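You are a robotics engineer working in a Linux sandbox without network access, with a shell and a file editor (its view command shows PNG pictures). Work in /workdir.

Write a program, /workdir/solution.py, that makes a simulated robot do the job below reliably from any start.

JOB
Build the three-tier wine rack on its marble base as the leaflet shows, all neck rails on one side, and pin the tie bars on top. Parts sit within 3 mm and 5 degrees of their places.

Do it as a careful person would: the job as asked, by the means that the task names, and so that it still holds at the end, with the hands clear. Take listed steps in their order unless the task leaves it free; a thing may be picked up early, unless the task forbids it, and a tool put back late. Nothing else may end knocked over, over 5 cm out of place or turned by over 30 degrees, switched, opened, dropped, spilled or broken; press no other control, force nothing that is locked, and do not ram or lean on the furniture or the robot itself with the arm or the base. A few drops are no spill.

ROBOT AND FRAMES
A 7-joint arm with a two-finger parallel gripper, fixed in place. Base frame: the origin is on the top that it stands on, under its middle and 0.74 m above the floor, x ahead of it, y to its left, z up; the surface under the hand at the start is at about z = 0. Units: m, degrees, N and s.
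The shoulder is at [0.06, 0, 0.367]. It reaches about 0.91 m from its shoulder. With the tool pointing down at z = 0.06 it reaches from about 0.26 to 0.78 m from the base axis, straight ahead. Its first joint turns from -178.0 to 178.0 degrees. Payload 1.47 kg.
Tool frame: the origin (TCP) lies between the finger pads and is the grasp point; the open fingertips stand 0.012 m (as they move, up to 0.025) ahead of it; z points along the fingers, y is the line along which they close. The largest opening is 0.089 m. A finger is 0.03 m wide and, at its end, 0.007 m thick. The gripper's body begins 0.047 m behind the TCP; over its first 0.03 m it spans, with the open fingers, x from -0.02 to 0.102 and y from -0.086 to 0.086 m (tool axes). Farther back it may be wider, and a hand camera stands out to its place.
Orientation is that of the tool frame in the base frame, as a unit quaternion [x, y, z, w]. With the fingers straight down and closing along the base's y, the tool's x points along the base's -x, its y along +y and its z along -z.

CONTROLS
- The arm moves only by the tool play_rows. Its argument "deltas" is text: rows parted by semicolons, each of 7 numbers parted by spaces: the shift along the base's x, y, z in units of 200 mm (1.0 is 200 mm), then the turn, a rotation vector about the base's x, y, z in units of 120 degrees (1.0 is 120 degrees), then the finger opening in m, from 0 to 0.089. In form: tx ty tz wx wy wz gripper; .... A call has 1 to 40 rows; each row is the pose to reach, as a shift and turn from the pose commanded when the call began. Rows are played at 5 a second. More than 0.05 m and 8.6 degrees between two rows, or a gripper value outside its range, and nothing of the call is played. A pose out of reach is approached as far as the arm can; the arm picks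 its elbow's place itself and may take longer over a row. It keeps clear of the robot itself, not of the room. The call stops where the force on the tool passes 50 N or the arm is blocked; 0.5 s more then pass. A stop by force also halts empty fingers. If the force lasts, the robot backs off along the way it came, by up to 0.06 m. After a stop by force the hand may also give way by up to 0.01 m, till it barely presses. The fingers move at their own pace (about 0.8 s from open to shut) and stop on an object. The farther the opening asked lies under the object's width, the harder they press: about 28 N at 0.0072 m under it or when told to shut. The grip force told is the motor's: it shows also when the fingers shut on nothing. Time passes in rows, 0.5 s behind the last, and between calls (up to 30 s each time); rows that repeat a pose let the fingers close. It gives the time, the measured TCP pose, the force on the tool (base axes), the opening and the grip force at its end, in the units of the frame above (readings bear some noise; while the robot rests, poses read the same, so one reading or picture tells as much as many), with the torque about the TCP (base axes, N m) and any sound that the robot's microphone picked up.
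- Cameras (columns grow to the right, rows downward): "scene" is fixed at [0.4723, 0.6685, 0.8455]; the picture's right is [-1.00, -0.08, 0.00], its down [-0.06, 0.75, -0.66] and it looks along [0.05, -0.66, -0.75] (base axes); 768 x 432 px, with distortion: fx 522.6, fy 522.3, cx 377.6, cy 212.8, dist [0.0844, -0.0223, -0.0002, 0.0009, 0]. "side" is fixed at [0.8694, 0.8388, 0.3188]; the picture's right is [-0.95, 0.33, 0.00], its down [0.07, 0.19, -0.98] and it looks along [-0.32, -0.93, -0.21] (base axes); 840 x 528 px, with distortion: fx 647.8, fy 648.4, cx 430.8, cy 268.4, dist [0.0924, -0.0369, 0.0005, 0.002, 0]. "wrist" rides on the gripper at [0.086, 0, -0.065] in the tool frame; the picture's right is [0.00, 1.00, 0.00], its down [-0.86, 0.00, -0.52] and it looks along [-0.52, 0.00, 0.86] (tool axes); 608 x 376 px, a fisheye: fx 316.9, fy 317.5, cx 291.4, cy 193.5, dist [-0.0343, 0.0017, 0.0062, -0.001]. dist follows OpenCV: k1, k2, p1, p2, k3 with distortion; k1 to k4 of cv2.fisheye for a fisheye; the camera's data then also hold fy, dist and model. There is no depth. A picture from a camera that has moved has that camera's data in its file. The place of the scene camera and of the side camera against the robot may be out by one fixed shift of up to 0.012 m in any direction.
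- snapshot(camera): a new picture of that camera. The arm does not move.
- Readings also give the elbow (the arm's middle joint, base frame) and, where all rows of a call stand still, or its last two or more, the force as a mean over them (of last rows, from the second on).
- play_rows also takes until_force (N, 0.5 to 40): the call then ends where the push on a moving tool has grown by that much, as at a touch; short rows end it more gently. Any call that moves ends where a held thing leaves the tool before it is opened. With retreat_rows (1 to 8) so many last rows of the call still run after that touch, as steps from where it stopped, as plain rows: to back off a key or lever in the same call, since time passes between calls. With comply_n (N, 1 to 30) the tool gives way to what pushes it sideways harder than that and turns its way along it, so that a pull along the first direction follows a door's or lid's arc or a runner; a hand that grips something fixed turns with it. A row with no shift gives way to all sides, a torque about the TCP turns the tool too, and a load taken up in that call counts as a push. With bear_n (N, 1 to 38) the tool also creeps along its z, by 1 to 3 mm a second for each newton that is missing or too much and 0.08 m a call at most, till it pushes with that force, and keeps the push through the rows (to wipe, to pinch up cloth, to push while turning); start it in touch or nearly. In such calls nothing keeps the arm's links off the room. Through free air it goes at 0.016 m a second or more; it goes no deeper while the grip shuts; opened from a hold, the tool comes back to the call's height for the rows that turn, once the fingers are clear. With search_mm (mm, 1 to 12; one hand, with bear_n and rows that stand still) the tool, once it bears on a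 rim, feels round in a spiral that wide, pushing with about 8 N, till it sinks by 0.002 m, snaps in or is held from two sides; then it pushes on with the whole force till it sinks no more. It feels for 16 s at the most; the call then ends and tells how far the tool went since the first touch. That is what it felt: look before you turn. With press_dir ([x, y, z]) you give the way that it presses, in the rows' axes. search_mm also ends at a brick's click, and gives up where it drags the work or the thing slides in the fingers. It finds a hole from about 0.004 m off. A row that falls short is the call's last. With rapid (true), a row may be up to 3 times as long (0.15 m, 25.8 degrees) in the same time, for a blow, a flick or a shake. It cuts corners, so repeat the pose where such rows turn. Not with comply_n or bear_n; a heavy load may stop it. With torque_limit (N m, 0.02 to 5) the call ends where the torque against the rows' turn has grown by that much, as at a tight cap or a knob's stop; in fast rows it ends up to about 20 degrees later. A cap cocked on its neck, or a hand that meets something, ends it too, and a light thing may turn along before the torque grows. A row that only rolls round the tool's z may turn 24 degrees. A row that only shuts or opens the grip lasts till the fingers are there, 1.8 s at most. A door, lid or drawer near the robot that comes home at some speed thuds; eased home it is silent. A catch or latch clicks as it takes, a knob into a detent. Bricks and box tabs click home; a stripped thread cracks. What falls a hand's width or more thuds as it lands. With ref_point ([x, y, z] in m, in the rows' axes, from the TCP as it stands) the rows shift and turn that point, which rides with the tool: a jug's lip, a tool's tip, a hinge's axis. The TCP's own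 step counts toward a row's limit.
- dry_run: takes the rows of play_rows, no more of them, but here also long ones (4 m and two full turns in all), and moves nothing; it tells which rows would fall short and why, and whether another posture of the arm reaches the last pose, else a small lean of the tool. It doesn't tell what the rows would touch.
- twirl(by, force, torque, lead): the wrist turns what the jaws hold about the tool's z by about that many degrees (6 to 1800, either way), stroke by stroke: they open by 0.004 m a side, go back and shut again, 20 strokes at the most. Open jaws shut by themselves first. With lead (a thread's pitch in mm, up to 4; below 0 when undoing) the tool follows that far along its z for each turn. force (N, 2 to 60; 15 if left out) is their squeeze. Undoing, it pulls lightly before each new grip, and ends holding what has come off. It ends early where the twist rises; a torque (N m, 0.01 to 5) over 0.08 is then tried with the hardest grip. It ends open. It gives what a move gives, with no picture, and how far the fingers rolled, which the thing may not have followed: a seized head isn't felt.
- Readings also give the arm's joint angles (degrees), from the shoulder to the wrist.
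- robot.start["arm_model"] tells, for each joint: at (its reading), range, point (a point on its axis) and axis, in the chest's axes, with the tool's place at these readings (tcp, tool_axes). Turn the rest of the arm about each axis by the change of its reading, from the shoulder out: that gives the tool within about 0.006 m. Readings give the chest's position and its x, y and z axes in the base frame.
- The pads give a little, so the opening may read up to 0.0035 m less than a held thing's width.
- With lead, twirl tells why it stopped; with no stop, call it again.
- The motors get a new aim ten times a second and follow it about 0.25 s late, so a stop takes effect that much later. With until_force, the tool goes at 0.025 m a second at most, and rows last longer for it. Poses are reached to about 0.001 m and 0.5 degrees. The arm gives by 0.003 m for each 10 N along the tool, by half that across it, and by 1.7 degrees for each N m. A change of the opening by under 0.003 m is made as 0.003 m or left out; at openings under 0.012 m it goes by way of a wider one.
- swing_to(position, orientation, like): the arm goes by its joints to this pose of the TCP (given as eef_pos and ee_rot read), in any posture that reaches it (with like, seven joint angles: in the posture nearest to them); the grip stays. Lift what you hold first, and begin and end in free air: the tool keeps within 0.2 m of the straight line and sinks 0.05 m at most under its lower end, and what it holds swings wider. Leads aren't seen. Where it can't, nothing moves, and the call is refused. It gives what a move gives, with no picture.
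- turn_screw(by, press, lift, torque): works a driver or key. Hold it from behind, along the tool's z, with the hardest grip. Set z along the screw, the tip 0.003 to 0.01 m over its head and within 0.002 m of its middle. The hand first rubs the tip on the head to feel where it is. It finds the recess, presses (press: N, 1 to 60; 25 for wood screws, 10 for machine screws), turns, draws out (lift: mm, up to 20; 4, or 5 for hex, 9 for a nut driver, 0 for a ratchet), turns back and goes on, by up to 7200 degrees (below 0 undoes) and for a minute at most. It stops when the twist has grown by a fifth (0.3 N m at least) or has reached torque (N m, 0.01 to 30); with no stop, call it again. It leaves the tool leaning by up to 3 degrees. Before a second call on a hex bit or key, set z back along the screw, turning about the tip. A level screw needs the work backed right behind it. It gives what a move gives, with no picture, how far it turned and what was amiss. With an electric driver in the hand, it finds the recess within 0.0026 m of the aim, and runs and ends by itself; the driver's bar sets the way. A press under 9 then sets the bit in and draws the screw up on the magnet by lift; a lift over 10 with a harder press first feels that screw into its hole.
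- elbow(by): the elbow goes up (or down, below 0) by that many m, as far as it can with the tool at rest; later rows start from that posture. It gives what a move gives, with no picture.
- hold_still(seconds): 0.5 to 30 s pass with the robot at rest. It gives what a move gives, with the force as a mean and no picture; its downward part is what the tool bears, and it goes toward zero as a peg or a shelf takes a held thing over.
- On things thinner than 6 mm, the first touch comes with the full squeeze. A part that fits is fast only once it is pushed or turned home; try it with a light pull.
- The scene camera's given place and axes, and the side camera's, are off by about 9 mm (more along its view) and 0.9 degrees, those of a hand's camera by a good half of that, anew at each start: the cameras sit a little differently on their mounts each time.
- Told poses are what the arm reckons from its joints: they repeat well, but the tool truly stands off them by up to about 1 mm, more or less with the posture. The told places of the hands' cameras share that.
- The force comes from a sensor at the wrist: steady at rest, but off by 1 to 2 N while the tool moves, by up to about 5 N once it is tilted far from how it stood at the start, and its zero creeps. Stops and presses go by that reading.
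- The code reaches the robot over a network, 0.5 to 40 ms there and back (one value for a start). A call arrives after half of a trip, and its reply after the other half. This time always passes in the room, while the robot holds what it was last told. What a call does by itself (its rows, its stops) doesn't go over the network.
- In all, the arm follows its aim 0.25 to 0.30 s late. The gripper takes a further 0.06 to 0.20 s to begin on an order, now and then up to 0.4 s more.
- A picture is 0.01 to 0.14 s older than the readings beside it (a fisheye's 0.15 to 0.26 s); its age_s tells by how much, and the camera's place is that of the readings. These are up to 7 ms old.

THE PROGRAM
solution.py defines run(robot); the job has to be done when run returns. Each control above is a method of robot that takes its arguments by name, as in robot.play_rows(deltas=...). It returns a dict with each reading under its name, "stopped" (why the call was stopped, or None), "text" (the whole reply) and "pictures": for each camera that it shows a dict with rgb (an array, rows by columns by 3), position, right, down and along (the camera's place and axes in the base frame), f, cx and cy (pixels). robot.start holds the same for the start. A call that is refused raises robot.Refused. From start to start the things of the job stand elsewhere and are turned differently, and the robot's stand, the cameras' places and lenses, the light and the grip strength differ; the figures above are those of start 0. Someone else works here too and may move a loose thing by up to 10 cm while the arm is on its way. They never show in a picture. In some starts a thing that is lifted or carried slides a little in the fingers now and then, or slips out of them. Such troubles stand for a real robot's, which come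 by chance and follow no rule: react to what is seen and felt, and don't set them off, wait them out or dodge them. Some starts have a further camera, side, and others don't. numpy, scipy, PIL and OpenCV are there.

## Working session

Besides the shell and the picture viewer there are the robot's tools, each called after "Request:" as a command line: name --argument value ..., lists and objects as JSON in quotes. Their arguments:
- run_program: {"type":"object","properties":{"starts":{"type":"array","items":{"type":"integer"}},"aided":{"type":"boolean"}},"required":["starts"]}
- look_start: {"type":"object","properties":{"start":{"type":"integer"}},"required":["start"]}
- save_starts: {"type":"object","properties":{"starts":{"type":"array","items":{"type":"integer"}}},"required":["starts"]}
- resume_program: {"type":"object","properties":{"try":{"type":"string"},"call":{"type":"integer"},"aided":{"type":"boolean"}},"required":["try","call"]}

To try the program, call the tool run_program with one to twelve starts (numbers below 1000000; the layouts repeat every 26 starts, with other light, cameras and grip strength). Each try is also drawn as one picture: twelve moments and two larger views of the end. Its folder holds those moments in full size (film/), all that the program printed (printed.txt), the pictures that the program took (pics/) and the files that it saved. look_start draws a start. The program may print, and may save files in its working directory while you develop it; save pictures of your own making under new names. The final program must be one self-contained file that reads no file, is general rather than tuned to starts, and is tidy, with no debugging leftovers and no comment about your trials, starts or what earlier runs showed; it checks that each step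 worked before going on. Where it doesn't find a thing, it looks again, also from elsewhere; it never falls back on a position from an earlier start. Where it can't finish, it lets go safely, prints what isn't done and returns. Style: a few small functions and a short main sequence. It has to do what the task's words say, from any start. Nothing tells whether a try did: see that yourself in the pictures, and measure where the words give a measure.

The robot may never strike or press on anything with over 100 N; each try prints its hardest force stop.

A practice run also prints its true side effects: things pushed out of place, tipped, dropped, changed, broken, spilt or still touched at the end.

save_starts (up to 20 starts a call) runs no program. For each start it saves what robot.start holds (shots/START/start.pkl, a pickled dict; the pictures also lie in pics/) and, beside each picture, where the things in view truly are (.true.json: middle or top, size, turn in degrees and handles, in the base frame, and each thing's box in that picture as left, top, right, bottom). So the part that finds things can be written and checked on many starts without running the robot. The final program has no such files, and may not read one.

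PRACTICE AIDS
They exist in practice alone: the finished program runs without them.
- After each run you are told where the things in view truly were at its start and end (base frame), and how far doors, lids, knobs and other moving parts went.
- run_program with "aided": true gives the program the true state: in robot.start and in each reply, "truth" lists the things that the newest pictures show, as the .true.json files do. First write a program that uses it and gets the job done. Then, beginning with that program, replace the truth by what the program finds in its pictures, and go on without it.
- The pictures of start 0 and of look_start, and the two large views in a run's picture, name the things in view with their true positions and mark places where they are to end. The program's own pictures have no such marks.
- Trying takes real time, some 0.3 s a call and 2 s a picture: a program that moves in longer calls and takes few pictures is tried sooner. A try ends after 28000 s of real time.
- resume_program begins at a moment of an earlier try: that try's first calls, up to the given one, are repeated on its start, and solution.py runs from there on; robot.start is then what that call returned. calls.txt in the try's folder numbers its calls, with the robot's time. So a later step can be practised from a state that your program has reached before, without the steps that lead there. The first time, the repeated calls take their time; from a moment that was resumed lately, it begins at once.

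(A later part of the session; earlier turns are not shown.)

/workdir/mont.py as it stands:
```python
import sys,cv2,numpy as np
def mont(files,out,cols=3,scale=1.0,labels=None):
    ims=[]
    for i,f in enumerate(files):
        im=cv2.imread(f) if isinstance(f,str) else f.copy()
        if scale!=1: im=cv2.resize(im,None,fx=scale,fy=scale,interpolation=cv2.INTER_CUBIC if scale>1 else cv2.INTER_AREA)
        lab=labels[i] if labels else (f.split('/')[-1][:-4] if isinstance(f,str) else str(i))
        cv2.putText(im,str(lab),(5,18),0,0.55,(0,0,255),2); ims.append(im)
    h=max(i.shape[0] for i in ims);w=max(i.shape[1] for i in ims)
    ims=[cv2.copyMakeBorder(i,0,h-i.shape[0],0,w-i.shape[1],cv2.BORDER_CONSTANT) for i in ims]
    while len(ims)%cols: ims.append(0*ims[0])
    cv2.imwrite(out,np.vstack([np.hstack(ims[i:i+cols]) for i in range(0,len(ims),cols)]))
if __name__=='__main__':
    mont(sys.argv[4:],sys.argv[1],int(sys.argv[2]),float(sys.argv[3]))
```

```bash
cd /workdir && cat src/arm0.py; echo ------; cat solution.py | tail -120; echo ------; cat common.py; echo -----; cat t8.py
```

```text
import numpy as np, pickle, cv2
from scipy.spatial.transform import Rotation as Rot
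UP = np.array([0.0, 0.0, 1.0])
SHOULDER = np.array([0.06, 0.0, 0.367])
CAMERA = np.array([0.086, 0.0, -0.065])
DOWN = np.diag([1.0, -1.0, -1.0])
def turn(axis, deg): return Rot.from_rotvec(np.eye(3)[axis] * np.radians(deg)).as_matrix()
def wrap(deg): return (deg + 180) % 360 - 180
def heading(v): return np.degrees(np.arctan2(v[1], v[0]))
def along(deg): return turn(2, deg)[:, 0]
def pose(R, p):
    T = np.eye(4); T[:3, :3], T[:3, 3] = R, p
    return T
def hand(yaw, lean=0.0): return turn(2, yaw) @ DOWN @ turn(1, lean)
def polar(T):
    d = T[:3, 3] - SHOULDER; az = heading(d)
    R = turn(2, -az) @ T[:3, :3]
    axis = np.cross(-UP, R[:, 2]); tilt = axis / (np.linalg.norm(axis) + 1e-12) * np.arccos(np.clip(-R[2, 2], -1, 1))
    twist = heading((Rot.from_rotvec(-tilt).as_matrix() @ R)[:, 0])
    return np.array([az, np.hypot(d[0], d[1]), T[2, 3], twist, tilt[0], tilt[1]])
def unpolar(q):
    R = turn(2, q[0]) @ Rot.from_rotvec([q[4], q[5], 0]).as_matrix() @ hand(q[3])
    return pose(R, SHOULDER * [1, 1, 0] + q[1] * along(q[0]) + q[2] * UP)
def gap(A, B): return np.linalg.norm(A[:3, 3] - B[:3, 3]), np.degrees(Rot.from_matrix(A[:3, :3].T @ B[:3, :3]).magnitude())
def arc(A, B, step=0.045):
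    a, b = polar(A), polar(B); n = 1
    while True:
        P = [unpolar(a + (b - a) * k / n) for k in range(n + 1)]
        g = np.max([gap(x, y) for x, y in zip(P, P[1:])], 0)
        f = max(g[0] / step, g[1] / 8.2)
        if f <= 1: return P[1:]
        n = max(n + 1, int(n * f))
LOG = []
class Arm:
    def __init__(s, robot):
        s.robot, s.opening = robot, 0.089; s.take(robot.start); s.sync()
    def take(s, r):
        s.r = r; s.real = pose(Rot.from_quat(r['ee_rot']).as_matrix(), r['eef_pos']); return r
    def sync(s): s.aim = s.real.copy()
    def play(s, poses, **kw):
        while poses:
            rows = []
            for T in poses[:40]:
                w = np.degrees(Rot.from_matrix(T[:3, :3] @ s.aim[:3, :3].T).as_rotvec())
                rows.append(np.r_[(T[:3, 3] - s.aim[:3, 3]) / 0.2, w / 120, s.opening])
                if np.linalg.norm(w) > 160: break
            s.take(s.robot.play_rows(deltas=';'.join(' '.join('%.5f' % x for x in r) for r in rows), **kw))
            s.aim, poses = poses[len(rows) - 1], poses[len(rows):]
            LOG.append(('move', dict(s.r, aim=s.aim)))
            short = [v for k, v in s.r.items() if k.startswith('out of reach')]
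            if s.r['stopped'] or short:
                print('stopped', (s.r['stopped'] or '')[:80], short, s.r['eef_pos'], s.r['joint angles']); s.sync(); return False
        return True
    def tidy(s):
        s.take(s.robot.elbow(by=0.3)); LOG.append(('elbow', dict(s.r, aim=s.aim)))
    def view(s, cam, yaw, lean, tag):
        R = hand(yaw, lean); T = pose(R, cam - R @ CAMERA)
        s.play(arc(s.aim, T) + [T] * 3)
        if abs(s.r['joint angles'][2]) > 20: s.tidy(); s.play([T] * 3)
        LOG.append((tag, dict(s.robot.snapshot(camera='wrist'))))
    def look(s, target, yaw, lean, dist, tag):
        s.view(target - hand(yaw, lean) @ [-0.52, 0, 0.854] * dist, yaw, lean, tag)
------
import numpy as np, pickle, cv2
from scipy.spatial.transform import Rotation as Rot
UP = np.array([0.0, 0.0, 1.0])
SHOULDER = np.array([0.06, 0.0, 0.367])
CAMERA = np.array([0.086, 0.0, -0.065])
DOWN = np.diag([1.0, -1.0, -1.0])
def turn(axis, deg): return Rot.from_rotvec(np.eye(3)[axis] * np.radians(deg)).as_matrix()
def wrap(deg): return (deg + 180) % 360 - 180
def heading(v): return np.degrees(np.arctan2(v[1], v[0]))
def along(deg): return turn(2, deg)[:, 0]
def pose(R, p):
    T = np.eye(4); T[:3, :3], T[:3, 3] = R, p
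    return T
def hand(yaw, lean=0.0): return turn(2, yaw) @ DOWN @ turn(1, lean)
def polar(T):
    d = T[:3, 3] - SHOULDER; az = heading(d)
    R = turn(2, -az) @ T[:3, :3]
    axis = np.cross(-UP, R[:, 2]); tilt = axis / (np.linalg.norm(axis) + 1e-12) * np.arccos(np.clip(-R[2, 2], -1, 1))
    twist = heading((Rot.from_rotvec(-tilt).as_matrix() @ R)[:, 0])
    return np.array([az, np.hypot(d[0], d[1]), T[2, 3], twist, tilt[0], tilt[1]])
def unpolar(q):
    R = turn(2, q[0]) @ Rot.from_rotvec([q[4], q[5], 0]).as_matrix() @ hand(q[3])
    return pose(R, SHOULDER * [1, 1, 0] + q[1] * along(q[0]) + q[2] * UP)
def gap(A, B): return np.linalg.norm(A[:3, 3] - B[:3, 3]), np.degrees(Rot.from_matrix(A[:3, :3].T @ B[:3, :3]).magnitude())
def arc(A, B, step=0.045):
    a, b = polar(A), polar(B); n = 1
    while True:
        P = [unpolar(a + (b - a) * k / n) for k in range(n + 1)]
        g = np.max([gap(x, y) for x, y in zip(P, P[1:])], 0)
        f = max(g[0] / step, g[1] / 8.2)
        if f <= 1: return P[1:]
        n = max(n + 1, int(n * f))
LOG = []
class Arm:
    def __init__(s, robot):
        s.robot, s.opening = robot, 0.089; s.take(robot.start); s.sync()
    def take(s, r):
        s.r = r; s.real = pose(Rot.from_quat(r['ee_rot']).as_matrix(), r['eef_pos']); return r
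    def sync(s): s.aim = s.real.copy()
    def play(s, poses, **kw):
        while poses:
            rows = []
            for T in poses[:40]:
                w = np.degrees(Rot.from_matrix(T[:3, :3] @ s.aim[:3, :3].T).as_rotvec())
                rows.append(np.r_[(T[:3, 3] - s.aim[:3, 3]) / 0.2, w / 120, s.opening])
                if np.linalg.norm(w) > 160: break
            s.take(s.robot.play_rows(deltas=';'.join(' '.join('%.5f' % x for x in r) for r in rows), **kw))
            s.aim, poses = poses[len(rows) - 1], poses[len(rows):]
            LOG.append(('move', dict(s.r, aim=s.aim)))
            short = [v for k, v in s.r.items() if k.startswith('out of reach')]
            if s.r['stopped'] or short:
                print('stopped', (s.r['stopped'] or '')[:80], short, s.r['eef_pos'], s.r['joint angles']); s.sync(); return False
        return True
    def tidy(s):
        s.take(s.robot.elbow(by=0.3)); LOG.append(('elbow', dict(s.r, aim=s.aim)))
    def view(s, cam, yaw, lean, tag):
        R = hand(yaw, lean); T = pose(R, cam - R @ CAMERA)
        s.play(arc(s.aim, T) + [T] * 3)
        if abs(s.r['joint angles'][2]) > 20: s.tidy(); s.play([T] * 3)
        LOG.append((tag, dict(s.robot.snapshot(camera='wrist'))))
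    def look(s, target, yaw, lean, dist, tag):
        s.view(target - hand(yaw, lean) @ [-0.52, 0, 0.854] * dist, yaw, lean, tag)
def run(robot):
    a=Arm(robot); LOG.append(('start',dict(robot.start)))
    T={}
    def note(r):
        for t in r.get('truth',[]): T[(t['name'],tuple(t['centre']))]=t
    note(robot.start)
    O=SHOULDER*[1,1,0]
    q=polar(a.aim); j7=a.r['joint angles'][6]
    if abs(q[3])>140: q[3]=-np.sign(j7)*180+wrap(q[3]-180)
    path=[unpolar(q+(np.array([q[0],0.41,0.36,0,0,0])-q)*k/24) for k in range(1,25)]
    a.play(path); a.tidy()
    TT=list(T.values()); zs=[heading(np.array(t['centre'])-SHOULDER) for t in TT]
    lo,hi=max(min(zs)-20,-135),min(max(zs)+10,110)
    for z in np.linspace(lo,hi,int((hi-lo)/35)+2): a.view(O+along(z)*0.47+0.46*UP,z,12,'ring1'); note(LOG[-1][1])
    for z in np.linspace(hi,lo,int((hi-lo)/40)+2): a.view(O+along(z)*0.50+0.46*UP,z,45,'ring2'); note(LOG[-1][1])
    T=list(T.values())
    b=[t for t in T if t['name']=='marble base'][0]; B=np.array(b['centre']); az=heading(B-SHOULDER)
    rails=np.array([t['centre'] for t in T if 'rail' in t['name']]); zs=sorted(heading(r-SHOULDER) for r in rails)
    for z in np.linspace(zs[1],zs[-2],2): a.view(O+along(z)*0.64+0.40*UP,z,40,'rails')
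    r=np.hypot(*(B-SHOULDER)[:2])
    for rel,lean,dr in((-120,15,-0.1),(-50,15,0),(0,25,0.03),(60,15,0),(130,15,-0.1)):
        a.view(O+along(az+np.degrees(0.07/r)*np.sin(np.radians(rel)))*np.clip(r+dr,0.3 if abs(rel)>90 else 0.42,0.55)+0.33*UP,az+rel,lean,'base')
    P=np.mean([t['centre'] for t in T if 'post' in t['name']],0); az=heading(P-SHOULDER)
    a.view(O+along(az)*0.45+0.42*UP,az,15,'x')
    a.look(P,az,10,0.28,'holder'); a.look(P,az+80,10,0.28,'holder')
    pickle.dump(LOG,open('log.pkl','wb'))
------
import pickle,sys,time,glob
from mont import mont
KN={k.name:k for k in (BASE,NECK,BELLY,BAR)}; KN['rack post']=POST
def truth(L):
    T=[]
    for t,r in L:
        for x in r.get('truth',[]):
            th=Thing(KN[x['name']],shift([*x['centre'][:2],x['foot_top_z'][0]])@turn(2,x['yaw']))
            if not any(o.kind is th.kind and apart(o.pose,th.pose)[0]<0.01 for o in T): T.append(th)
    return T
def draw(v,things,scale=1.5,reach=3):
    im=cv2.resize(np.uint8(np.clip(v.rgb[...,::-1],0,255)),None,fx=scale,fy=scale,interpolation=cv2.INTER_CUBIC)
    for th in things:
        e,n,P=outline(v,th); o=edges(v,th,reach)[2]
        for a,b in zip(e,o):
            x,y=np.int32((a+.5)*scale); im[y:y+1+(scale>2),x:x+1+(scale>2)]=(0,255,0) if abs(b)<1 else (0,0,255)
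    return im
M=np.diag([0.01]*3+[0.02]*3)
def load(run,tags=None):
    L=pickle.load(open(f'runs/{run}/log.pkl','rb')); V=[]; cam=None
    for t,r in L:
        if 'eef_pos' in r: tool=shift(r['eef_pos'],Rotation.from_quat(r['ee_rot']).as_matrix()); g=r['opening']
        elif 'wrist' in r['pictures'] and (tags is None or t in tags):
            cam=cam or Camera(r['pictures']['wrist'])
            try: V.append(View(cam,r['pictures']['wrist'],tool,g))
            except UnboundLocalError: pass
    return L,cam,V
def mstr(m): return '%s %s'%(np.round(m[:3,3]*1000,2),np.round(np.degrees(Rotation.from_matrix(m[:3,:3]).as_rotvec()),2))
def crop(v,things,at,half=45,scale=4):
    im=draw(v,things,scale); c=np.int32(v.project(at)*scale); h=half*scale
    im=cv2.copyMakeBorder(im,h,h,h,h,cv2.BORDER_CONSTANT); c=np.clip(c,0,[607*scale,375*scale])
    return im[c[1]:c[1]+2*h,c[0]:c[0]+2*h].copy()
def plan_view(scene,extra=(),res=0.003):
    R=scene.room; Y,X=np.meshgrid(np.arange(0.9,-0.9,-res),np.arange(1.15,-0.35,-res)); P=np.dstack([X,Y])
    im=np.zeros(X.shape+(3,),np.uint8); im[R.read(R.edge,P)>0]=(120,90,60); im[R.read(R.wall,P)<0]=(150,150,150); im[R.read(R.leaflet,P)<0]=(255,255,255)
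    px=lambda p:np.stack([(0.9-p[...,1])/res,(1.15-p[...,0])/res],-1)
    col={BASE:(230,230,230),HOLDER:(130,200,220),NECK:(0,220,0),BELLY:(0,140,255),BAR:(40,40,200),POST:(0,0,0),PIN:(0,255,255)}
    cv2.rectangle(im,np.int32(px(np.array([0.137,0.217]))),np.int32(px(np.array([-0.25,-0.132]))),(60,60,60),-1)
    for t in scene.others()+list(extra): im[paint(np.zeros(X.shape,np.uint8),px(apply(t.pose,t.kind.rings)))>0]=col[t.kind] if t not in extra else (255,0,255)
    return im
-----
exec(''.join(open(f).read() for f in('src/a_base.py','src/b_view.py','src/c_fit.py','src/d_plan.py','src/e_scene.py','common.py')))
ims=[]
for run in ('009_start105','009_start106','009_start107'):
    L,cam,V=load(run,('ring1','ring2','base')); t0=time.time()
    B=sightings(V,BASE,STANDING,[0.3,0],0.8,1,0.006)
    fit(V,[B],(16,12,8,5,3,2,2),mount_freedom=M)
    for v in V: v.mask()
    S=Scene(B[0],Room(V,B[0])); t1=time.time(); S.take_stock(V,[0.35,0],0.85); t2=time.time()
    print(run,{k.name:S.missing(k) for k in NEEDED},t1-t0,t2-t1)
    for t in S.loose:
        if t.kind is HOLDER: continue
        t0=time.time(); goal=S.base.pose@shift([0.102*t.kind.is_round,0.055,0.1]); p=plan_move(S.room,t,goal,S.others(t))
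        print('  ',t.kind.name,np.round(t.middle,3),'m%.2f'%match(V,t),p and 'c%.2f pitch %d at %s open %.3f aside %s'%(p.cost,np.degrees(np.arcsin(p.grip[0,2])).round(),np.round(apply(p.grip,UP*FINGERTIP)[::2]*1000),p.opening,np.round(p.aside[:2],2)),'%.1fs'%(time.time()-t0)) if t.kind is not POST or not p else 0
    ims.append(plan_view(S))
mont(ims,'v/a.png',3)
```

View /workdir/start0/pics/000_scene.png

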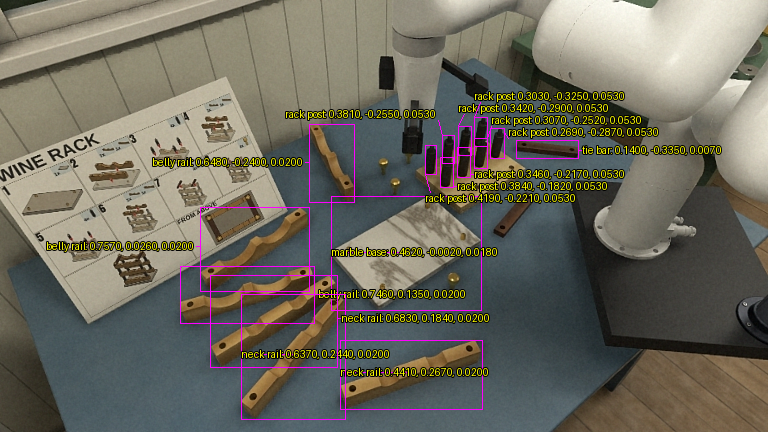

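```bash
cd /workdir && time python3 t8.py; ls -la runs/009_start105 runs/004_start0 runs/008_start101; cat mont.py
```

```text
009_start105 {'post holder': 0, 'neck rail': 0, 'belly rail': 0, 'tie bar': 0, 'post': 0, 'pin': 0} 2.299574375152588 14.401712894439697
   neck rail [ 0.729 -0.113  0.02 ] m0.98 c0.18 pitch 0 at [ 0. 13.] open 0.037 aside [0. 0.] 0.0s
   neck rail [ 0.748 -0.234  0.02 ] m0.98 c0.41 pitch 10 at [ 3. 13.] open 0.037 aside [0. 0.] 0.0s
   neck rail [ 0.718 -0.311  0.02 ] m0.96 c0.48 pitch 10 at [ 3. 13.] open 0.037 aside [0. 0.] 0.0s
   belly rail [ 0.7   -0.412  0.02 ] m0.97 c0.70 pitch 20 at [ 3. 18.] open 0.037 aside [0. 0.] 0.1s
   belly rail [ 0.711 -0.362  0.02 ] m0.97 c0.58 pitch 20 at [ 3. 18.] open 0.037 aside [0. 0.] 0.0s
   belly rail [ 0.546 -0.469  0.02 ] m0.95 c0.20 pitch 0 at [ 0. 10.] open 0.037 aside [0. 0.] 0.0s
   tie bar [ 0.337 -0.468  0.007] m0.98 c0.37 pitch 0 at [0. 2.] open 0.039 aside [0. 0.] 0.0s
   tie bar [ 0.405 -0.13   0.007] m0.91 c0.37 pitch 0 at [0. 2.] open 0.039 aside [0. 0.] 0.0s
   pin [ 0.288 -0.57   0.022] m0.93 c0.16 pitch 0 at [ 0. 19.] open 0.036 aside [0. 0.] 0.0s
   pin [ 0.221 -0.43   0.022] m0.91 c0.14 pitch 0 at [ 0. 19.] open 0.036 aside [0. 0.] 0.0s
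   pin [ 0.204 -0.522  0.022] m0.90 c0.14 pitch 0 at [ 0. 19.] open 0.036 aside [0. 0.] 0.0s
   pin [ 0.245 -0.165  0.022] m0.89 c0.29 pitch -10 at [-3. 19.] open 0.036 aside [0. 0.] 0.2s
009_start106 {'post holder': 0, 'neck rail': 0, 'belly rail': 0, 'tie bar': 0, 'post': 0, 'pin': 0} 2.134610414505005 16.137999057769775
   neck rail [ 0.706 -0.293  0.02 ] m0.99 c0.36 pitch 10 at [ 3. 13.] open 0.037 aside [0. 0.] 0.0s
   neck rail [ 0.472 -0.098  0.02 ] m0.99 c0.23 pitch 0 at [ 0. 13.] open 0.037 aside [0. 0.] 0.0s
   neck rail [ 0.695 -0.239  0.02 ] m0.99 c0.21 pitch 0 at [ 0. 13.] open 0.037 aside [0. 0.] 0.0s
   belly rail [ 0.676 -0.355  0.02 ] m0.99 c0.87 pitch 10 at [ 3. 10.] open 0.032 aside [0. 0.] 0.2s
   belly rail [ 0.657 -0.4    0.02 ] m0.99 c0.95 pitch 10 at [ 3. 10.] open 0.032 aside [0. 0.] 0.2s
   belly rail [ 0.707 -0.473  0.02 ] m0.99 c2.27 pitch 10 at [-99.  25.] open 0.037 aside [0. 0.] 0.4s
   tie bar [ 0.191 -0.11   0.007] m0.91 c1.27 pitch -10 at [-0.  5.] open 0.039 aside [ 0.03 -0.03] 0.2s
   tie bar [ 0.196 -0.218  0.007] m0.88 c0.57 pitch 0 at [0. 2.] open 0.039 aside [0. 0.] 0.0s
   pin [ 0.137 -0.512  0.022] m0.93 c0.14 pitch 0 at [ 0. 19.] open 0.036 aside [0. 0.] 0.0s
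   pin [ 0.292 -0.299  0.022] m0.81 c0.18 pitch 0 at [ 0. 19.] open 0.036 aside [0. 0.] 0.0s
   pin [-0.012 -0.252  0.022] m0.80 c0.22 pitch 0 at [ 0. 19.] open 0.036 aside [0. 0.] 0.0s
   pin [ 0.012 -0.318  0.022] m0.74 c0.21 pitch 0 at [ 0. 19.] open 0.036 aside [0. 0.] 0.0s
009_start107 {'post holder': 0, 'neck rail': 0, 'belly rail': 0, 'tie bar': 0, 'post': 0, 'pin': 0} 2.386619806289673 16.33729648590088
   neck rail [0.165 0.579 0.02 ] m0.99 c0.27 pitch 0 at [ 0. 13.] open 0.037 aside [0. 0.] 0.0s
   neck rail [0.056 0.598 0.02 ] m0.99 c0.26 pitch 0 at [ 0. 13.] open 0.037 aside [0. 0.] 0.0s
   neck rail [0.231 0.642 0.02 ] m0.99 c0.27 pitch 0 at [ 0. 13.] open 0.037 aside [0. 0.] 0.0s
   belly rail [0.391 0.65  0.02 ] m0.99 c3.63 pitch 45 at [-94.  24.] open 0.028 aside [0. 0.] 0.4s
   belly rail [0.343 0.64  0.02 ] m0.98 c0.43 pitch 10 at [ 3. 10.] open 0.037 aside [0. 0.] 0.1s
   belly rail [0.278 0.7   0.02 ] m0.98 c0.65 pitch 20 at [ 6. 11.] open 0.037 aside [0. 0.] 0.1s
   tie bar [0.26  0.075 0.007] m0.97 c1.33 pitch 0 at [-10.   2.] open 0.039 aside [ 0.03 -0.03] 0.4s
   tie bar [0.173 0.141 0.007] m0.85 c3.25 pitch -20 at [51.  8.] open 0.039 aside [ 0.03 -0.03] 0.3s
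   pin [0.384 0.468 0.022] m0.92 c0.15 pitch 0 at [ 0. 19.] open 0.036 aside [0. 0.] 0.0s
   pin [0.315 0.396 0.022] m0.88 c0.14 pitch 0 at [ 0. 19.] open 0.036 aside [0. 0.] 0.0s
   pin [0.356 0.304 0.022] m0.86 c0.14 pitch 0 at [ 0. 19.] open 0.036 aside [0. 0.] 0.0s
   pin [0.447 0.279 0.022] m0.86 c0.14 pitch 0 at [ 0. 19.] open 0.036 aside [0. 0.] 0.0s
runs/004_start0:
total 32268
drwxr-xr-x  2 agent agent     4096 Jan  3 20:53 .
drwxr-xr-x 26 agent agent     4096 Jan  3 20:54 ..
-rw-r--r--  1 agent agent     1444 Jan  1  1970 calls.txt
-rw-r--r--  1 agent agent  1478492 Jan  1  1970 film.png
-rw-r--r--  1 agent agent 31535777 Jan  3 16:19 log.pkl
-rw-r--r--  1 agent agent     6847 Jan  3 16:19 printed.txt
-rw-r--r--  1 agent agent     3296 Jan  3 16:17 solution.py

runs/008_start101:
total 916
drwxr-xr-x  2 agent agent   4096 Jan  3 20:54 .
drwxr-xr-x 26 agent agent   4096 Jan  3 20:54 ..
-rw-r--r--  1 agent agent 917281 Jan  1  1970 film.png
-rw-r--r--  1 agent agent    838 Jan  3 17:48 printed.txt
-rw-r--r--  1 agent agent   4315 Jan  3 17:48 solution.py

runs/009_start105:
total 18000
drwxr-xr-x  2 agent agent     4096 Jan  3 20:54 .
drwxr-xr-x 26 agent agent     4096 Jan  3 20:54 ..
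-rw-r--r--  1 agent agent     1075 Jan  1  1970 calls.txt
-rw-r--r--  1 agent agent  1490492 Jan  1  1970 film.png
-rw-r--r--  1 agent agent 16919904 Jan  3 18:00 log.pkl
-rw-r--r--  1 agent agent        0 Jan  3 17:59 printed.txt
-rw-r--r--  1 agent agent     4826 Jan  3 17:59 solution.py
import sys,cv2,numpy as np
def mont(files,out,cols=3,scale=1.0,labels=None):
    ims=[]
    for i,f in enumerate(files):
        im=cv2.imread(f) if isinstance(f,str) else f.copy()
        if scale!=1: im=cv2.resize(im,None,fx=scale,fy=scale,interpolation=cv2.INTER_CUBIC if scale>1 else cv2.INTER_AREA)
        lab=labels[i] if labels else (f.split('/')[-1][:-4] if isinstance(f,str) else str(i))
        cv2.putText(im,str(lab),(5,18),0,0.55,(0,0,255),2); ims.append(im)
    h=max(i.shape[0] for i in ims);w=max(i.shape[1] for i in ims)
    ims=[cv2.copyMakeBorder(i,0,h-i.shape[0],0,w-i.shape[1],cv2.BORDER_CONSTANT) for i in ims]
    while len(ims)%cols: ims.append(0*ims[0])
    cv2.imwrite(out,np.vstack([np.hstack(ims[i:i+cols]) for i in range(0,len(ims),cols)]))
if __name__=='__main__':
    mont(sys.argv[4:],sys.argv[1],int(sys.argv[2]),float(sys.argv[3]))
real	0m59.438s
user	0m59.715s
sys	0m1.344s
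```

```bash
cd /workdir && cat runs/004_start0/solution.py; cat runs/004_start0/printed.txt | cut -c1-220; cat t7.py
```

```text
import numpy as np, pickle, time
from scipy.spatial.transform import Rotation as Rot

LOG=[]
def orient(yaw, lean=0.0):
    yaw=np.radians(yaw);lean=np.radians(lean)
    c,s=np.cos(yaw),np.sin(yaw)
    R=np.array([[c,s,0],[s,-c,0],[0,0,-1.0]])
    return R@Rot.from_rotvec([0,lean,0]).as_matrix()
class X:
    def __init__(s,robot):
        s.robot=robot; s.r=robot.start; s.g=0.089; s.sync()
    def sync(s):
        s.p=np.array(s.r['eef_pos']); s.R=Rot.from_quat(s.r['ee_rot']).as_matrix()
    def keep(s,r,tag):
        s.r=r
        LOG.append((tag,{k:(v if k!='pictures' else {c:dict(p) for c,p in v.items()}) for k,v in r.items()}))
        extra={k:v for k,v in r.items() if k not in ('text','clock','eef_pos','ee_rot','joint angles','stopped','pictures','truth','elbow','chest position','chest axes','contact_force','torque','opening','gripper_force',"joints allow a turn about the tool's z of")}
        print(tag,r['clock'],r['eef_pos'],r['ee_rot'],'F',r['contact_force'],'T',r['torque'],'g',r['opening'],r['gripper_force'],r['stopped'],extra)
        return r
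    def move(s,p,R=None,g=None,hold=0,step=0.04,track=True,**kw):
        if not track: s.sync()
        R=s.R if R is None else R
        if g is not None: s.g=g
        w=np.degrees(Rot.from_matrix(R@s.R.T).as_rotvec());d=np.array(p)-s.p
        n=int(max(np.linalg.norm(d)/step,np.linalg.norm(w)/8))+1
        rows=[np.r_[d*k/n/0.2,w*k/n/120,s.g] for k in range(1,n+1)]
        rows+=[rows[-1]]*hold
        r=s.robot.play_rows(deltas=';'.join(' '.join('%.5f'%x for x in row) for row in rows),**kw)
        s.keep(r,'move'); s.p=np.array(p,float); s.R=R
        print('   err',np.round((np.array(r['eef_pos'])-p)*1000,2),np.round(np.degrees((Rot.from_quat(r['ee_rot'])*Rot.from_matrix(R).inv()).as_rotvec()),2))
        return r
    def snap(s,c='wrist'):
        r=s.robot.snapshot(camera=c)
        LOG.append(('snap',{k:(v if k!='pictures' else {c:dict(p) for c,p in v.items()}) for k,v in r.items()}))
        return r
    def look(s,target,yaw,dist,lean=0.0,hold=3):
        R=orient(yaw,lean)
        cam=np.array(target)-R@np.array([-0.52,0,0.855])*dist
        s.move(cam-R@np.array([0.086,0,-0.065]),R,hold=hold)
        s.snap()
    def swing(s,p,R,like):
        s.keep(s.robot.swing_to(position=list(p),orientation=Rot.from_matrix(R).as_quat().tolist(),like=like),'swing'); s.sync()
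def save(): pickle.dump(LOG,open('log.pkl','wb'))
def run(robot):
    x=X(robot)
    x.swing([0.45,0,0.3],orient(0),[0,-10,0,120,0,60,0])
    T=[0.56,0.17,0.04]
    x.look(T,0,0.3,hold=0)
    for i in range(3):
        x.keep(robot.hold_still(seconds=0.5),'still'); x.snap()
    for yaw in (-120,-80,-40,0,40,80,120,160):
        x.look(T,yaw,0.30)
    for yaw in (120,40,-40,-120):
        x.look(T,yaw,0.20)
    x.look(T,-120,0.25,20)
    x.look(T,-120,0.25,-15)
    x.look(T,-40,0.25,25)
    x.look(T,20,0.25,25)
    x.look(T,100,0.25,25)
    x.look([0.46,0,0.02],41,0.27,15)
    x.look([0.46,0,0.02],-49,0.22,15)
    x.look([0.46,0,0.02],-139,0.27,15)
    x.look([0.35,-0.2,0.05],-139,0.27,15)
    x.look([0.35,-0.2,0.05],-60,0.27,15)
    x.look([0.35,-0.2,0.05],30,0.27,15)
    x.look([0.46,0,0.02],0,0.22)
    for g in (0.06,0.04,0.03,0.022,0.01,0.0):
        x.move(x.p,g=g,hold=3); x.snap(); x.snap('side')
    save()
swing 3.6 [0.4502, 0.0004, 0.2999] [1.0, 0.002, -0.001, 0.001] F [-0.1, 0.1, 0.1] T [-0.02, -0.01, 0.0] g 0.0888 0.1 None {}
move 5.5 [0.6299, 0.1697, 0.2318] [1.0, -0.001, 0.0, 0.0] F [-0.1, 0.2, 0.7] T [-0.05, -0.03, 0.0] g 0.0888 0.0 None {}
   err [-0.1 -0.3  0.3] [ 0.    0.   -0.11]
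still 6.5 [0.6296, 0.1697, 0.2314] [1.0, -0.001, 0.001, 0.0] F [0.0, 0.3, 0.3] T [-0.04, 0.0, 0.0] g 0.0888 0.2 None {'mean force': [0.01, 0.19, 0.19]}
still 7.6 [0.6296, 0.1697, 0.2314] [1.0, -0.001, 0.001, 0.0] F [0.1, 0.2, 0.3] T [-0.04, 0.01, 0.0] g 0.0888 0.1 None {'mean force': [0.01, 0.19, 0.2]}
still 8.6 [0.6296, 0.1697, 0.2314] [1.0, -0.001, 0.001, 0.0] F [0.1, 0.1, 0.2] T [-0.02, 0.01, 0.0] g 0.0888 0.0 None {'mean force': [0.01, 0.18, 0.17]}
move 12.8 [0.5247, 0.1089, 0.2311] [-0.499, 0.866, 0.0, 0.001] F [0.2, 0.3, 0.0] T [-0.05, 0.03, 0.0] g 0.0888 0.1 None {'mean force': [0.12, 0.31, -0.01]}
   err [-0.3  -0.48 -0.4 ] [ 0.06 -0.1  -0.1 ]
move 14.9 [0.5722, 0.101, 0.2311] [0.764, -0.645, -0.001, -0.001] F [-0.1, 0.2, 0.1] T [-0.03, -0.02, 0.0] g 0.0888 0.0 None {'mean force': [0.03, 0.2, 0.06]}
   err [ 0.04 -0.06 -0.4 ] [ 0.16  0.01 -0.34]
move 17.3 [0.6135, 0.1244, 0.2317] [0.939, -0.344, 0.0, -0.001] F [-0.1, 0.1, 0.2] T [-0.02, -0.01, 0.0] g 0.0888 0.1 None {'mean force': [-0.07, 0.07, 0.03]}
   err [-0.12 -0.6   0.2 ] [ 0.11 -0.04 -0.24]
move 19.6 [0.6298, 0.17, 0.2314] [1.0, -0.002, 0.001, 0.0] F [-0.3, 0.1, 0.1] T [-0.02, -0.04, 0.0] g 0.0888 0.0 None {'mean force': [-0.09, 0.22, 0.14]}
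   err [-0.2  0.  -0.1] [ 0.   -0.11 -0.23]
move 22.0 [0.6136, 0.2141, 0.2313] [0.941, 0.339, 0.001, 0.001] F [0.1, 0.2, 0.2] T [-0.03, 0.01, 0.0] g 0.0888 0.0 None {'mean force': [0.01, 0.18, 0.15]}
   err [-0.02 -0.9  -0.2 ] [-0.07 -0.15 -0.38]
move 24.4 [0.5719, 0.2388, 0.232] [0.767, 0.641, 0.0, 0.0] F [-0.1, 0.3, 0.1] T [-0.04, -0.01, -0.01] g 0.0888 0.2 None {'mean force': [-0.06, 0.27, 0.11]}
   err [-0.26 -0.14  0.5 ] [ 0.    0.   -0.23]
move 26.5 [0.5247, 0.2302, 0.2318] [0.502, 0.865, 0.0, -0.001] F [-0.1, 0.3, 0.1] T [-0.06, -0.02, 0.0] g 0.0888 0.1 None {'mean force': [-0.15, 0.27, 0.1]}
   err [-0.3  -0.42  0.3 ] [ 0.06  0.1  -0.26]
move 28.9 [0.4937, 0.1933, 0.2316] [0.175, 0.985, 0.0, 0.0] F [0.0, 0.4, 0.1] T [-0.06, 0.01, -0.01] g 0.0888 0.1 None {'mean force': [-0.09, 0.29, 0.09]}
   err [-0.52 -0.64  0.1 ] [ 0.    0.   -0.15]
move 31.2 [0.5508, 0.1851, 0.1459] [0.5, 0.866, -0.001, -0.002] F [-0.2, 0.1, 0.0] T [-0.01, -0.03, 0.0] g 0.0888 0.1 None {'mean force': [0.01, 0.1, -0.11]}
   err [-0.2  -0.49 -0.1 ] [ 0.02  0.26 -0.  ]
move 34.4 [0.5737, 0.1812, 0.146] [0.94, 0.34, 0.0, -0.003] F [-0.2, 0.1, 0.0] T [-0.02, -0.02, 0.0] g 0.0888 0.1 None {'mean force': [-0.08, 0.07, 0.08]}
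   err [-0.09 -0.37 -0.  ] [ 0.32  0.12 -0.23]
move 37.5 [0.5739, 0.1582, 0.1462] [0.94, -0.342, 0.0, -0.002] F [-0.1, 0.2, 0.1] T [-0.04, -0.02, 0.0] g 0.0888 0.1 None {'mean force': [-0.14, 0.27, 0.07]}
   err [ 0.11 -0.23  0.2 ] [ 0.22 -0.08  0.01]
move 40.7 [0.5506, 0.1537, 0.1461] [-0.499, 0.867, 0.0, 0.001] F [-0.1, 0.1, 0.0] T [-0.02, -0.01, -0.01] g 0.0888 0.1 None {'mean force': [-0.04, 0.13, 0.17]}
   err [-0.4  -0.71  0.1 ] [ 0.06 -0.1  -0.16]
move 42.5 [0.5647, 0.1774, 0.1945] [-0.49, 0.854, -0.087, -0.151] F [-0.2, 0.2, -0.1] T [-0.06, -0.04, 0.03] g 0.0888 0.0 None {'mean force': [-0.35, 0.15, 0.19]}
   err [-0.06 -0.85 -0.33] [-0.08  0.01 -0.3 ]
move 44.6 [0.5195, 0.0994, 0.1723] [-0.493, 0.861, 0.063, 0.111] F [0.0, 0.3, 0.1] T [-0.04, 0.01, -0.01] g 0.0888 0.1 None {'mean force': [-0.05, 0.11, 0.15]}
   err [ 0.   -0.45  0.01] [-0.32  0.12 -0.42]
move 48.0 [0.5423, 0.184, 0.1932] [0.917, -0.336, 0.205, 0.072] F [-0.2, 0.1, 0.2] T [-0.01, -0.02, 0.0] g 0.0888 0.0 None {'mean force': [-0.13, 0.18, 0.26]}
   err [-0.09 -0.78 -0.21] [ 0.2  -0.27 -0.17]
move 50.7 [0.5381, 0.1615, 0.1935] [0.961, 0.166, 0.216, -0.039] F [0.1, 0.3, 0.4] T [-0.02, 0.04, -0.02] g 0.0888 0.0 None {'mean force': [0.06, 0.17, 0.42]}
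   err [-0.3  -0.64  0.09] [ 0.3  -0.28 -0.36]
move 54.1 [0.5641, 0.1471, 0.1929] [0.63, 0.745, 0.141, -0.167] F [0.0, 0.3, 0.4] T [-0.04, 0.01, -0.01] g 0.0888 0.1 None {'mean force': [-0.02, 0.27, 0.27]}
   err [ 0.11 -0.26 -0.51] [ 0.25  0.06 -0.43]
move 56.8 [0.4671, 0.0056, 0.1939] [0.929, 0.347, 0.122, -0.048] F [0.0, 0.4, 0.3] T [-0.04, 0.0, -0.02] g 0.0888 0.3 None {'mean force': [-0.1, 0.16, 0.2]}
   err [-0.16 -0.71 -0.38] [ 0.23  0.12 -0.  ]
move 60.4 [0.4565, 0.0027, 0.146] [0.902, -0.412, 0.12, 0.051] F [-0.2, 0.2, 0.5] T [-0.02, -0.02, 0.01] g 0.0888 0.0 None {'mean force': [-0.19, 0.2, 0.3]}
   err [-0.59 -0.64 -0.26] [ 0.28 -0.28 -0.05]
move 64.0 [0.4524, -0.0067, 0.1942] [-0.348, 0.928, -0.049, -0.121] F [-0.2, 0.2, 0.2] T [-0.03, -0.04, 0.02] g 0.0888 0.1 None {'mean force': [-0.26, 0.2, 0.25]}
   err [-0.34 -0.39 -0.08] [-0.29 -0.25  0.16]
move 66.3 [0.3424, -0.2065, 0.2243] [-0.345, 0.929, -0.046, -0.125] F [-0.2, 0.3, 0.2] T [-0.06, -0.03, 0.02] g 0.0888 0.0 None {'mean force': [-0.3, -0.02, 0.21]}
   err [-0.34 -0.19  0.02] [-0.17  0.26 -0.26]
move 69.5 [0.3549, -0.2086, 0.2238] [0.857, -0.497, 0.116, 0.064] F [-0.1, 0.1, 0.3] T [-0.03, -0.01, 0.0] g 0.0888 0.1 None {'mean force': [-0.17, 0.11, 0.32]}
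   err [ 0.09 -0.27 -0.48] [-0.04 -0.39 -0.18]
move 73.0 [0.358, -0.196, 0.2244] [0.958, 0.254, 0.128, -0.036] F [-0.1, 0.2, 0.2] T [-0.03, 0.0, -0.02] g 0.0888 0.1 None {'mean force': [0.0, 0.25, 0.21]}
   err [-0.33 -0.81  0.12] [ 0.34 -0.13 -0.27]
move 75.6 [0.4879, -0.0008, 0.143] [1.0, -0.001, 0.0, 0.001] F [0.0, 0.2, 0.1] T [-0.02, 0.0, 0.0] g 0.0888 0.0 None {'mean force': [0.07, 0.33, 0.03]}
   err [-0.5 -0.8 -0.1] [-0.11  0.   -0.11]
move 77.5 [0.4879, -0.0008, 0.1429] [1.0, -0.001, 0.0, 0.001] F [0.0, 0.1, 0.1] T [0.0, 0.0, 0.0] g 0.06 0.0 None {'mean force': [-0.05, 0.11, 0.11]}
   err [-0.5 -0.8 -0.2] [-0.11  0.   -0.11]
move 79.3 [0.4879, -0.0008, 0.1429] [1.0, -0.001, 0.0, 0.001] F [0.0, 0.2, 0.0] T [-0.02, 0.0, 0.0] g 0.04 0.1 None {'mean force': [-0.05, 0.11, 0.12]}
   err [-0.5 -0.8 -0.2] [-0.11  0.   -0.11]
move 80.9 [0.4878, -0.0008, 0.1429] [1.0, -0.001, 0.0, 0.001] F [0.0, 0.0, 0.1] T [0.0, 0.0, 0.0] g 0.0301 0.2 None {'mean force': [-0.07, 0.09, 0.12]}
   err [-0.6 -0.8 -0.2] [-0.11  0.   -0.11]
move 82.5 [0.4878, -0.0008, 0.1428] [1.0, -0.001, 0.0, 0.001] F [-0.1, 0.1, 0.2] T [-0.01, 0.0, 0.0] g 0.0221 0.1 None {'mean force': [-0.08, 0.09, 0.11]}
   err [-0.6 -0.8 -0.3] [-0.11  0.   -0.11]
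move 84.1 [0.4878, -0.0008, 0.1428] [1.0, -0.001, 0.0, 0.001] F [-0.1, 0.1, 0.1] T [-0.01, 0.0, 0.0] g 0.0099 0.1 None {'mean force': [-0.09, 0.09, 0.11]}
   err [-0.6 -0.8 -0.3] [-0.11  0.   -0.11]
move 85.9 [0.4878, -0.0008, 0.1428] [1.0, -0.001, 0.0, 0.001] F [-0.2, 0.1, 0.1] T [-0.01, -0.02, -0.01] g 0.0 22.0 None {'mean force': [-0.08, 0.09, 0.13]}
   err [-0.6 -0.8 -0.3] [-0.11  0.   -0.11]
exec(''.join(open(f).read() for f in('src/a_base.py','src/b_view.py','src/c_fit.py','common.py')))
cal=pickle.load(open('cal.pkl','rb'))
L,cam,V=load('005_start0'); cam.mount=cal['004_start0'][0]
for v in V: v.mask()
starts=[(NECK,[0.4418,0.2669,0],23.7),(BELLY,[0.6485,-0.2402,0],-62),(POST,[0.385,-0.182,0.007],0),(POST,[0.42,-0.221,0.007],0),(PIN,[0.3721,0.0838,0],0)]
ims=[]
def rel(v,t):
    T=np.linalg.inv(v.tool)@t.pose; c=apply(np.linalg.inv(v.tool),t.pose[:3,3])*1000
    return '(%.1f %.1f %.1f p%.1f m%.2f)'%(*c,np.degrees(T[0,2]),match([v],t))
def inhand(v):
    F=np.zeros((6,6)); F[:3,:3]=v.tool[:3,:3]*[0.003,0,0.003]; F[3:,3:]=v.tool[:3,:3]*[0,0.03,0]; return F
for k,(kind,p,yaw) in enumerate(starts):
    vs=V[8*k:8*k+8]; t=Thing(kind,shift(p)@turn(2,yaw)); o=[]
    for v in vs[:3]: fit([v],[[t]]); o.append('%s m%.2f'%(np.round((t.pose[:2,3]-p[:2])*1000,1),match([v],t)))
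    print(kind.name,'table',*o); G=np.linalg.inv(vs[2].tool)@t.pose; o=[rel(vs[2],t)]
    for v in vs[2:6]:
        t=Thing(kind,v.tool@G); fit([v],[[t]],(8,5,3,2,2),inhand(v)); o.append(rel(v,t))
    print('   hand',*o); ims.append(draw(v,[t],1)[:,150:450].copy()); o=[]
    for d in([6,0,0],[-6,0,0],[0,6,0],[0,0,8],[4,4,-8]):
        t=Thing(kind,v.tool@shift([d[0]*MM,0,d[1]*MM])@turn(1,d[2])@G); m0=match([v],t); fit([v],[[t]],(16,12,8,5,3,2,2),inhand(v)); o.append('%.2f>'%m0+rel(v,t))
    print('   pert',*o)
mont(ims,'v/a.png',5)
```

```bash
cd /workdir && cat runs/009_start105/calls.txt; cat plot_layouts.py; ls v | head -50
```

```text
1 5.4 s play_rows
2 6.2 s elbow
3 8.8 s play_rows
4 9.6 s elbow
5 10.8 s play_rows
6 10.8 s snapshot
7 12.9 s play_rows
8 12.9 s snapshot
9 15.1 s play_rows
10 15.1 s snapshot
11 17.2 s play_rows
12 17.3 s snapshot
13 19.4 s play_rows
14 20.4 s elbow
15 21.6 s play_rows
16 21.6 s snapshot
17 23.7 s play_rows
18 23.8 s snapshot
19 26.1 s play_rows
20 26.1 s snapshot
21 28.5 s play_rows
22 28.5 s snapshot
23 30.9 s play_rows
24 30.9 s snapshot
25 33.2 s play_rows
26 33.2 s snapshot
27 38.8 s play_rows
28 38.8 s snapshot
29 40.8 s play_rows
30 41.6 s elbow
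31 42.7 s play_rows
32 42.8 s snapshot
33 47.5 s play_rows
34 47.5 s snapshot
35 50.5 s play_rows
36 50.5 s snapshot
37 53.0 s play_rows
38 53.1 s snapshot
39 55.8 s play_rows
40 56.6 s elbow
41 57.8 s play_rows
42 57.8 s snapshot
43 60.8 s play_rows
44 61.6 s elbow
45 62.7 s play_rows
46 62.7 s snapshot
47 67.3 s play_rows
48 68.8 s play_rows
49 68.8 s snapshot
50 70.6 s play_rows
51 71.4 s elbow
52 72.6 s play_rows
53 72.6 s snapshot
54 75.7 s play_rows
55 76.7 s elbow
56 77.8 s play_rows
57 77.8 s snapshot
import pickle,json,glob
import numpy as np, cv2
def truth(s):
    names={}
    for f in glob.glob(f'shots/{s}/pics/*.true.json'):
        for t in json.load(open(f))['things']:
            names[(t['name'],tuple(t['centre']))]=t
    return list(names.values())
def proj(p,P):
    d=P-p['position']; x=d@p['right']; y=d@p['down']; z=d@p['along']
    x=x/z;y=y/z;r2=x*x+y*y;k1,k2,p1,p2,k3=p['dist']
    g=1+k1*r2+k2*r2**2+k3*r2**3
    return np.stack([p['f']*(x*g+2*p1*x*y+p2*(r2+2*x*x))+p['cx'],p['fy']*(y*g+p1*(r2+2*y*y)+2*p2*x*y)+p['cy']],-1)
if __name__=='__main__':
  tiles=[]
  for s in range(26):
    d=pickle.load(open(f'shots/{s}/start.pkl','rb'))
    p=d['pictures']['scene']
    res=0.003
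    xs=np.arange(1.05,-0.3,-res); ys=np.arange(0.75,-0.75,-res)
    X,Y=np.meshgrid(xs,ys,indexing='ij')
    uv=proj(p,np.stack([X,Y,0*X+0.0],-1)).astype(np.float32)
    im=cv2.remap(p['rgb'][...,::-1].copy(),uv[...,0],uv[...,1],cv2.INTER_LINEAR)
    px=lambda x,y:(int((0.75-y)/res),int((1.05-x)/res))
    for r in (0.26,0.78): cv2.circle(im,px(0,0),int(r/res),(0,0,255),1)
    for t in truth(s):
        a=np.radians(t['yaw']);u=np.array([np.cos(a),np.sin(a)]);v=np.array([-u[1],u[0]])
        c=np.array(t['centre'][:2])
        pts=[px(*(c+i*u*t['size'][0]/2+j*v*t['size'][1]/2)) for i,j in((1,1),(1,-1),(-1,-1),(-1,1))]
        cv2.polylines(im,[np.array(pts)],True,(0,255,0),1)
    cv2.putText(im,str(s),(10,30),0,1,(0,0,255),2)
    tiles.append(im)
    T=truth(s)
    print(s,'base',[(t['centre'],t['yaw'],round(np.hypot(*t['centre'][:2]),2)) for t in T if t['name']=='marble base'],'rails r',sorted(round(float(np.hypot(*t['centre'][:2])),2) for t in T if 'rail' in t['name']), 'posts',np.round([f([np.hypot(*t['centre'][:2]) for t in T if 'post' in t['name']]) for f in (min,max)],2),{tuple(t['size']) for t in T}.__len__())
  tiles+= [0*tiles[0]]
  for k in range(3):
    cv2.imwrite(f'v/top{k}.png',np.vstack([np.hstack(tiles[k*9+3*i:k*9+3*i+3]) for i in range(3)]))
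a.png
b.png
c.png
m0.png
m12.png
m16.png
m20.png
m24.png
m4.png
m8.png
top0.png
top1.png
top2.png
```

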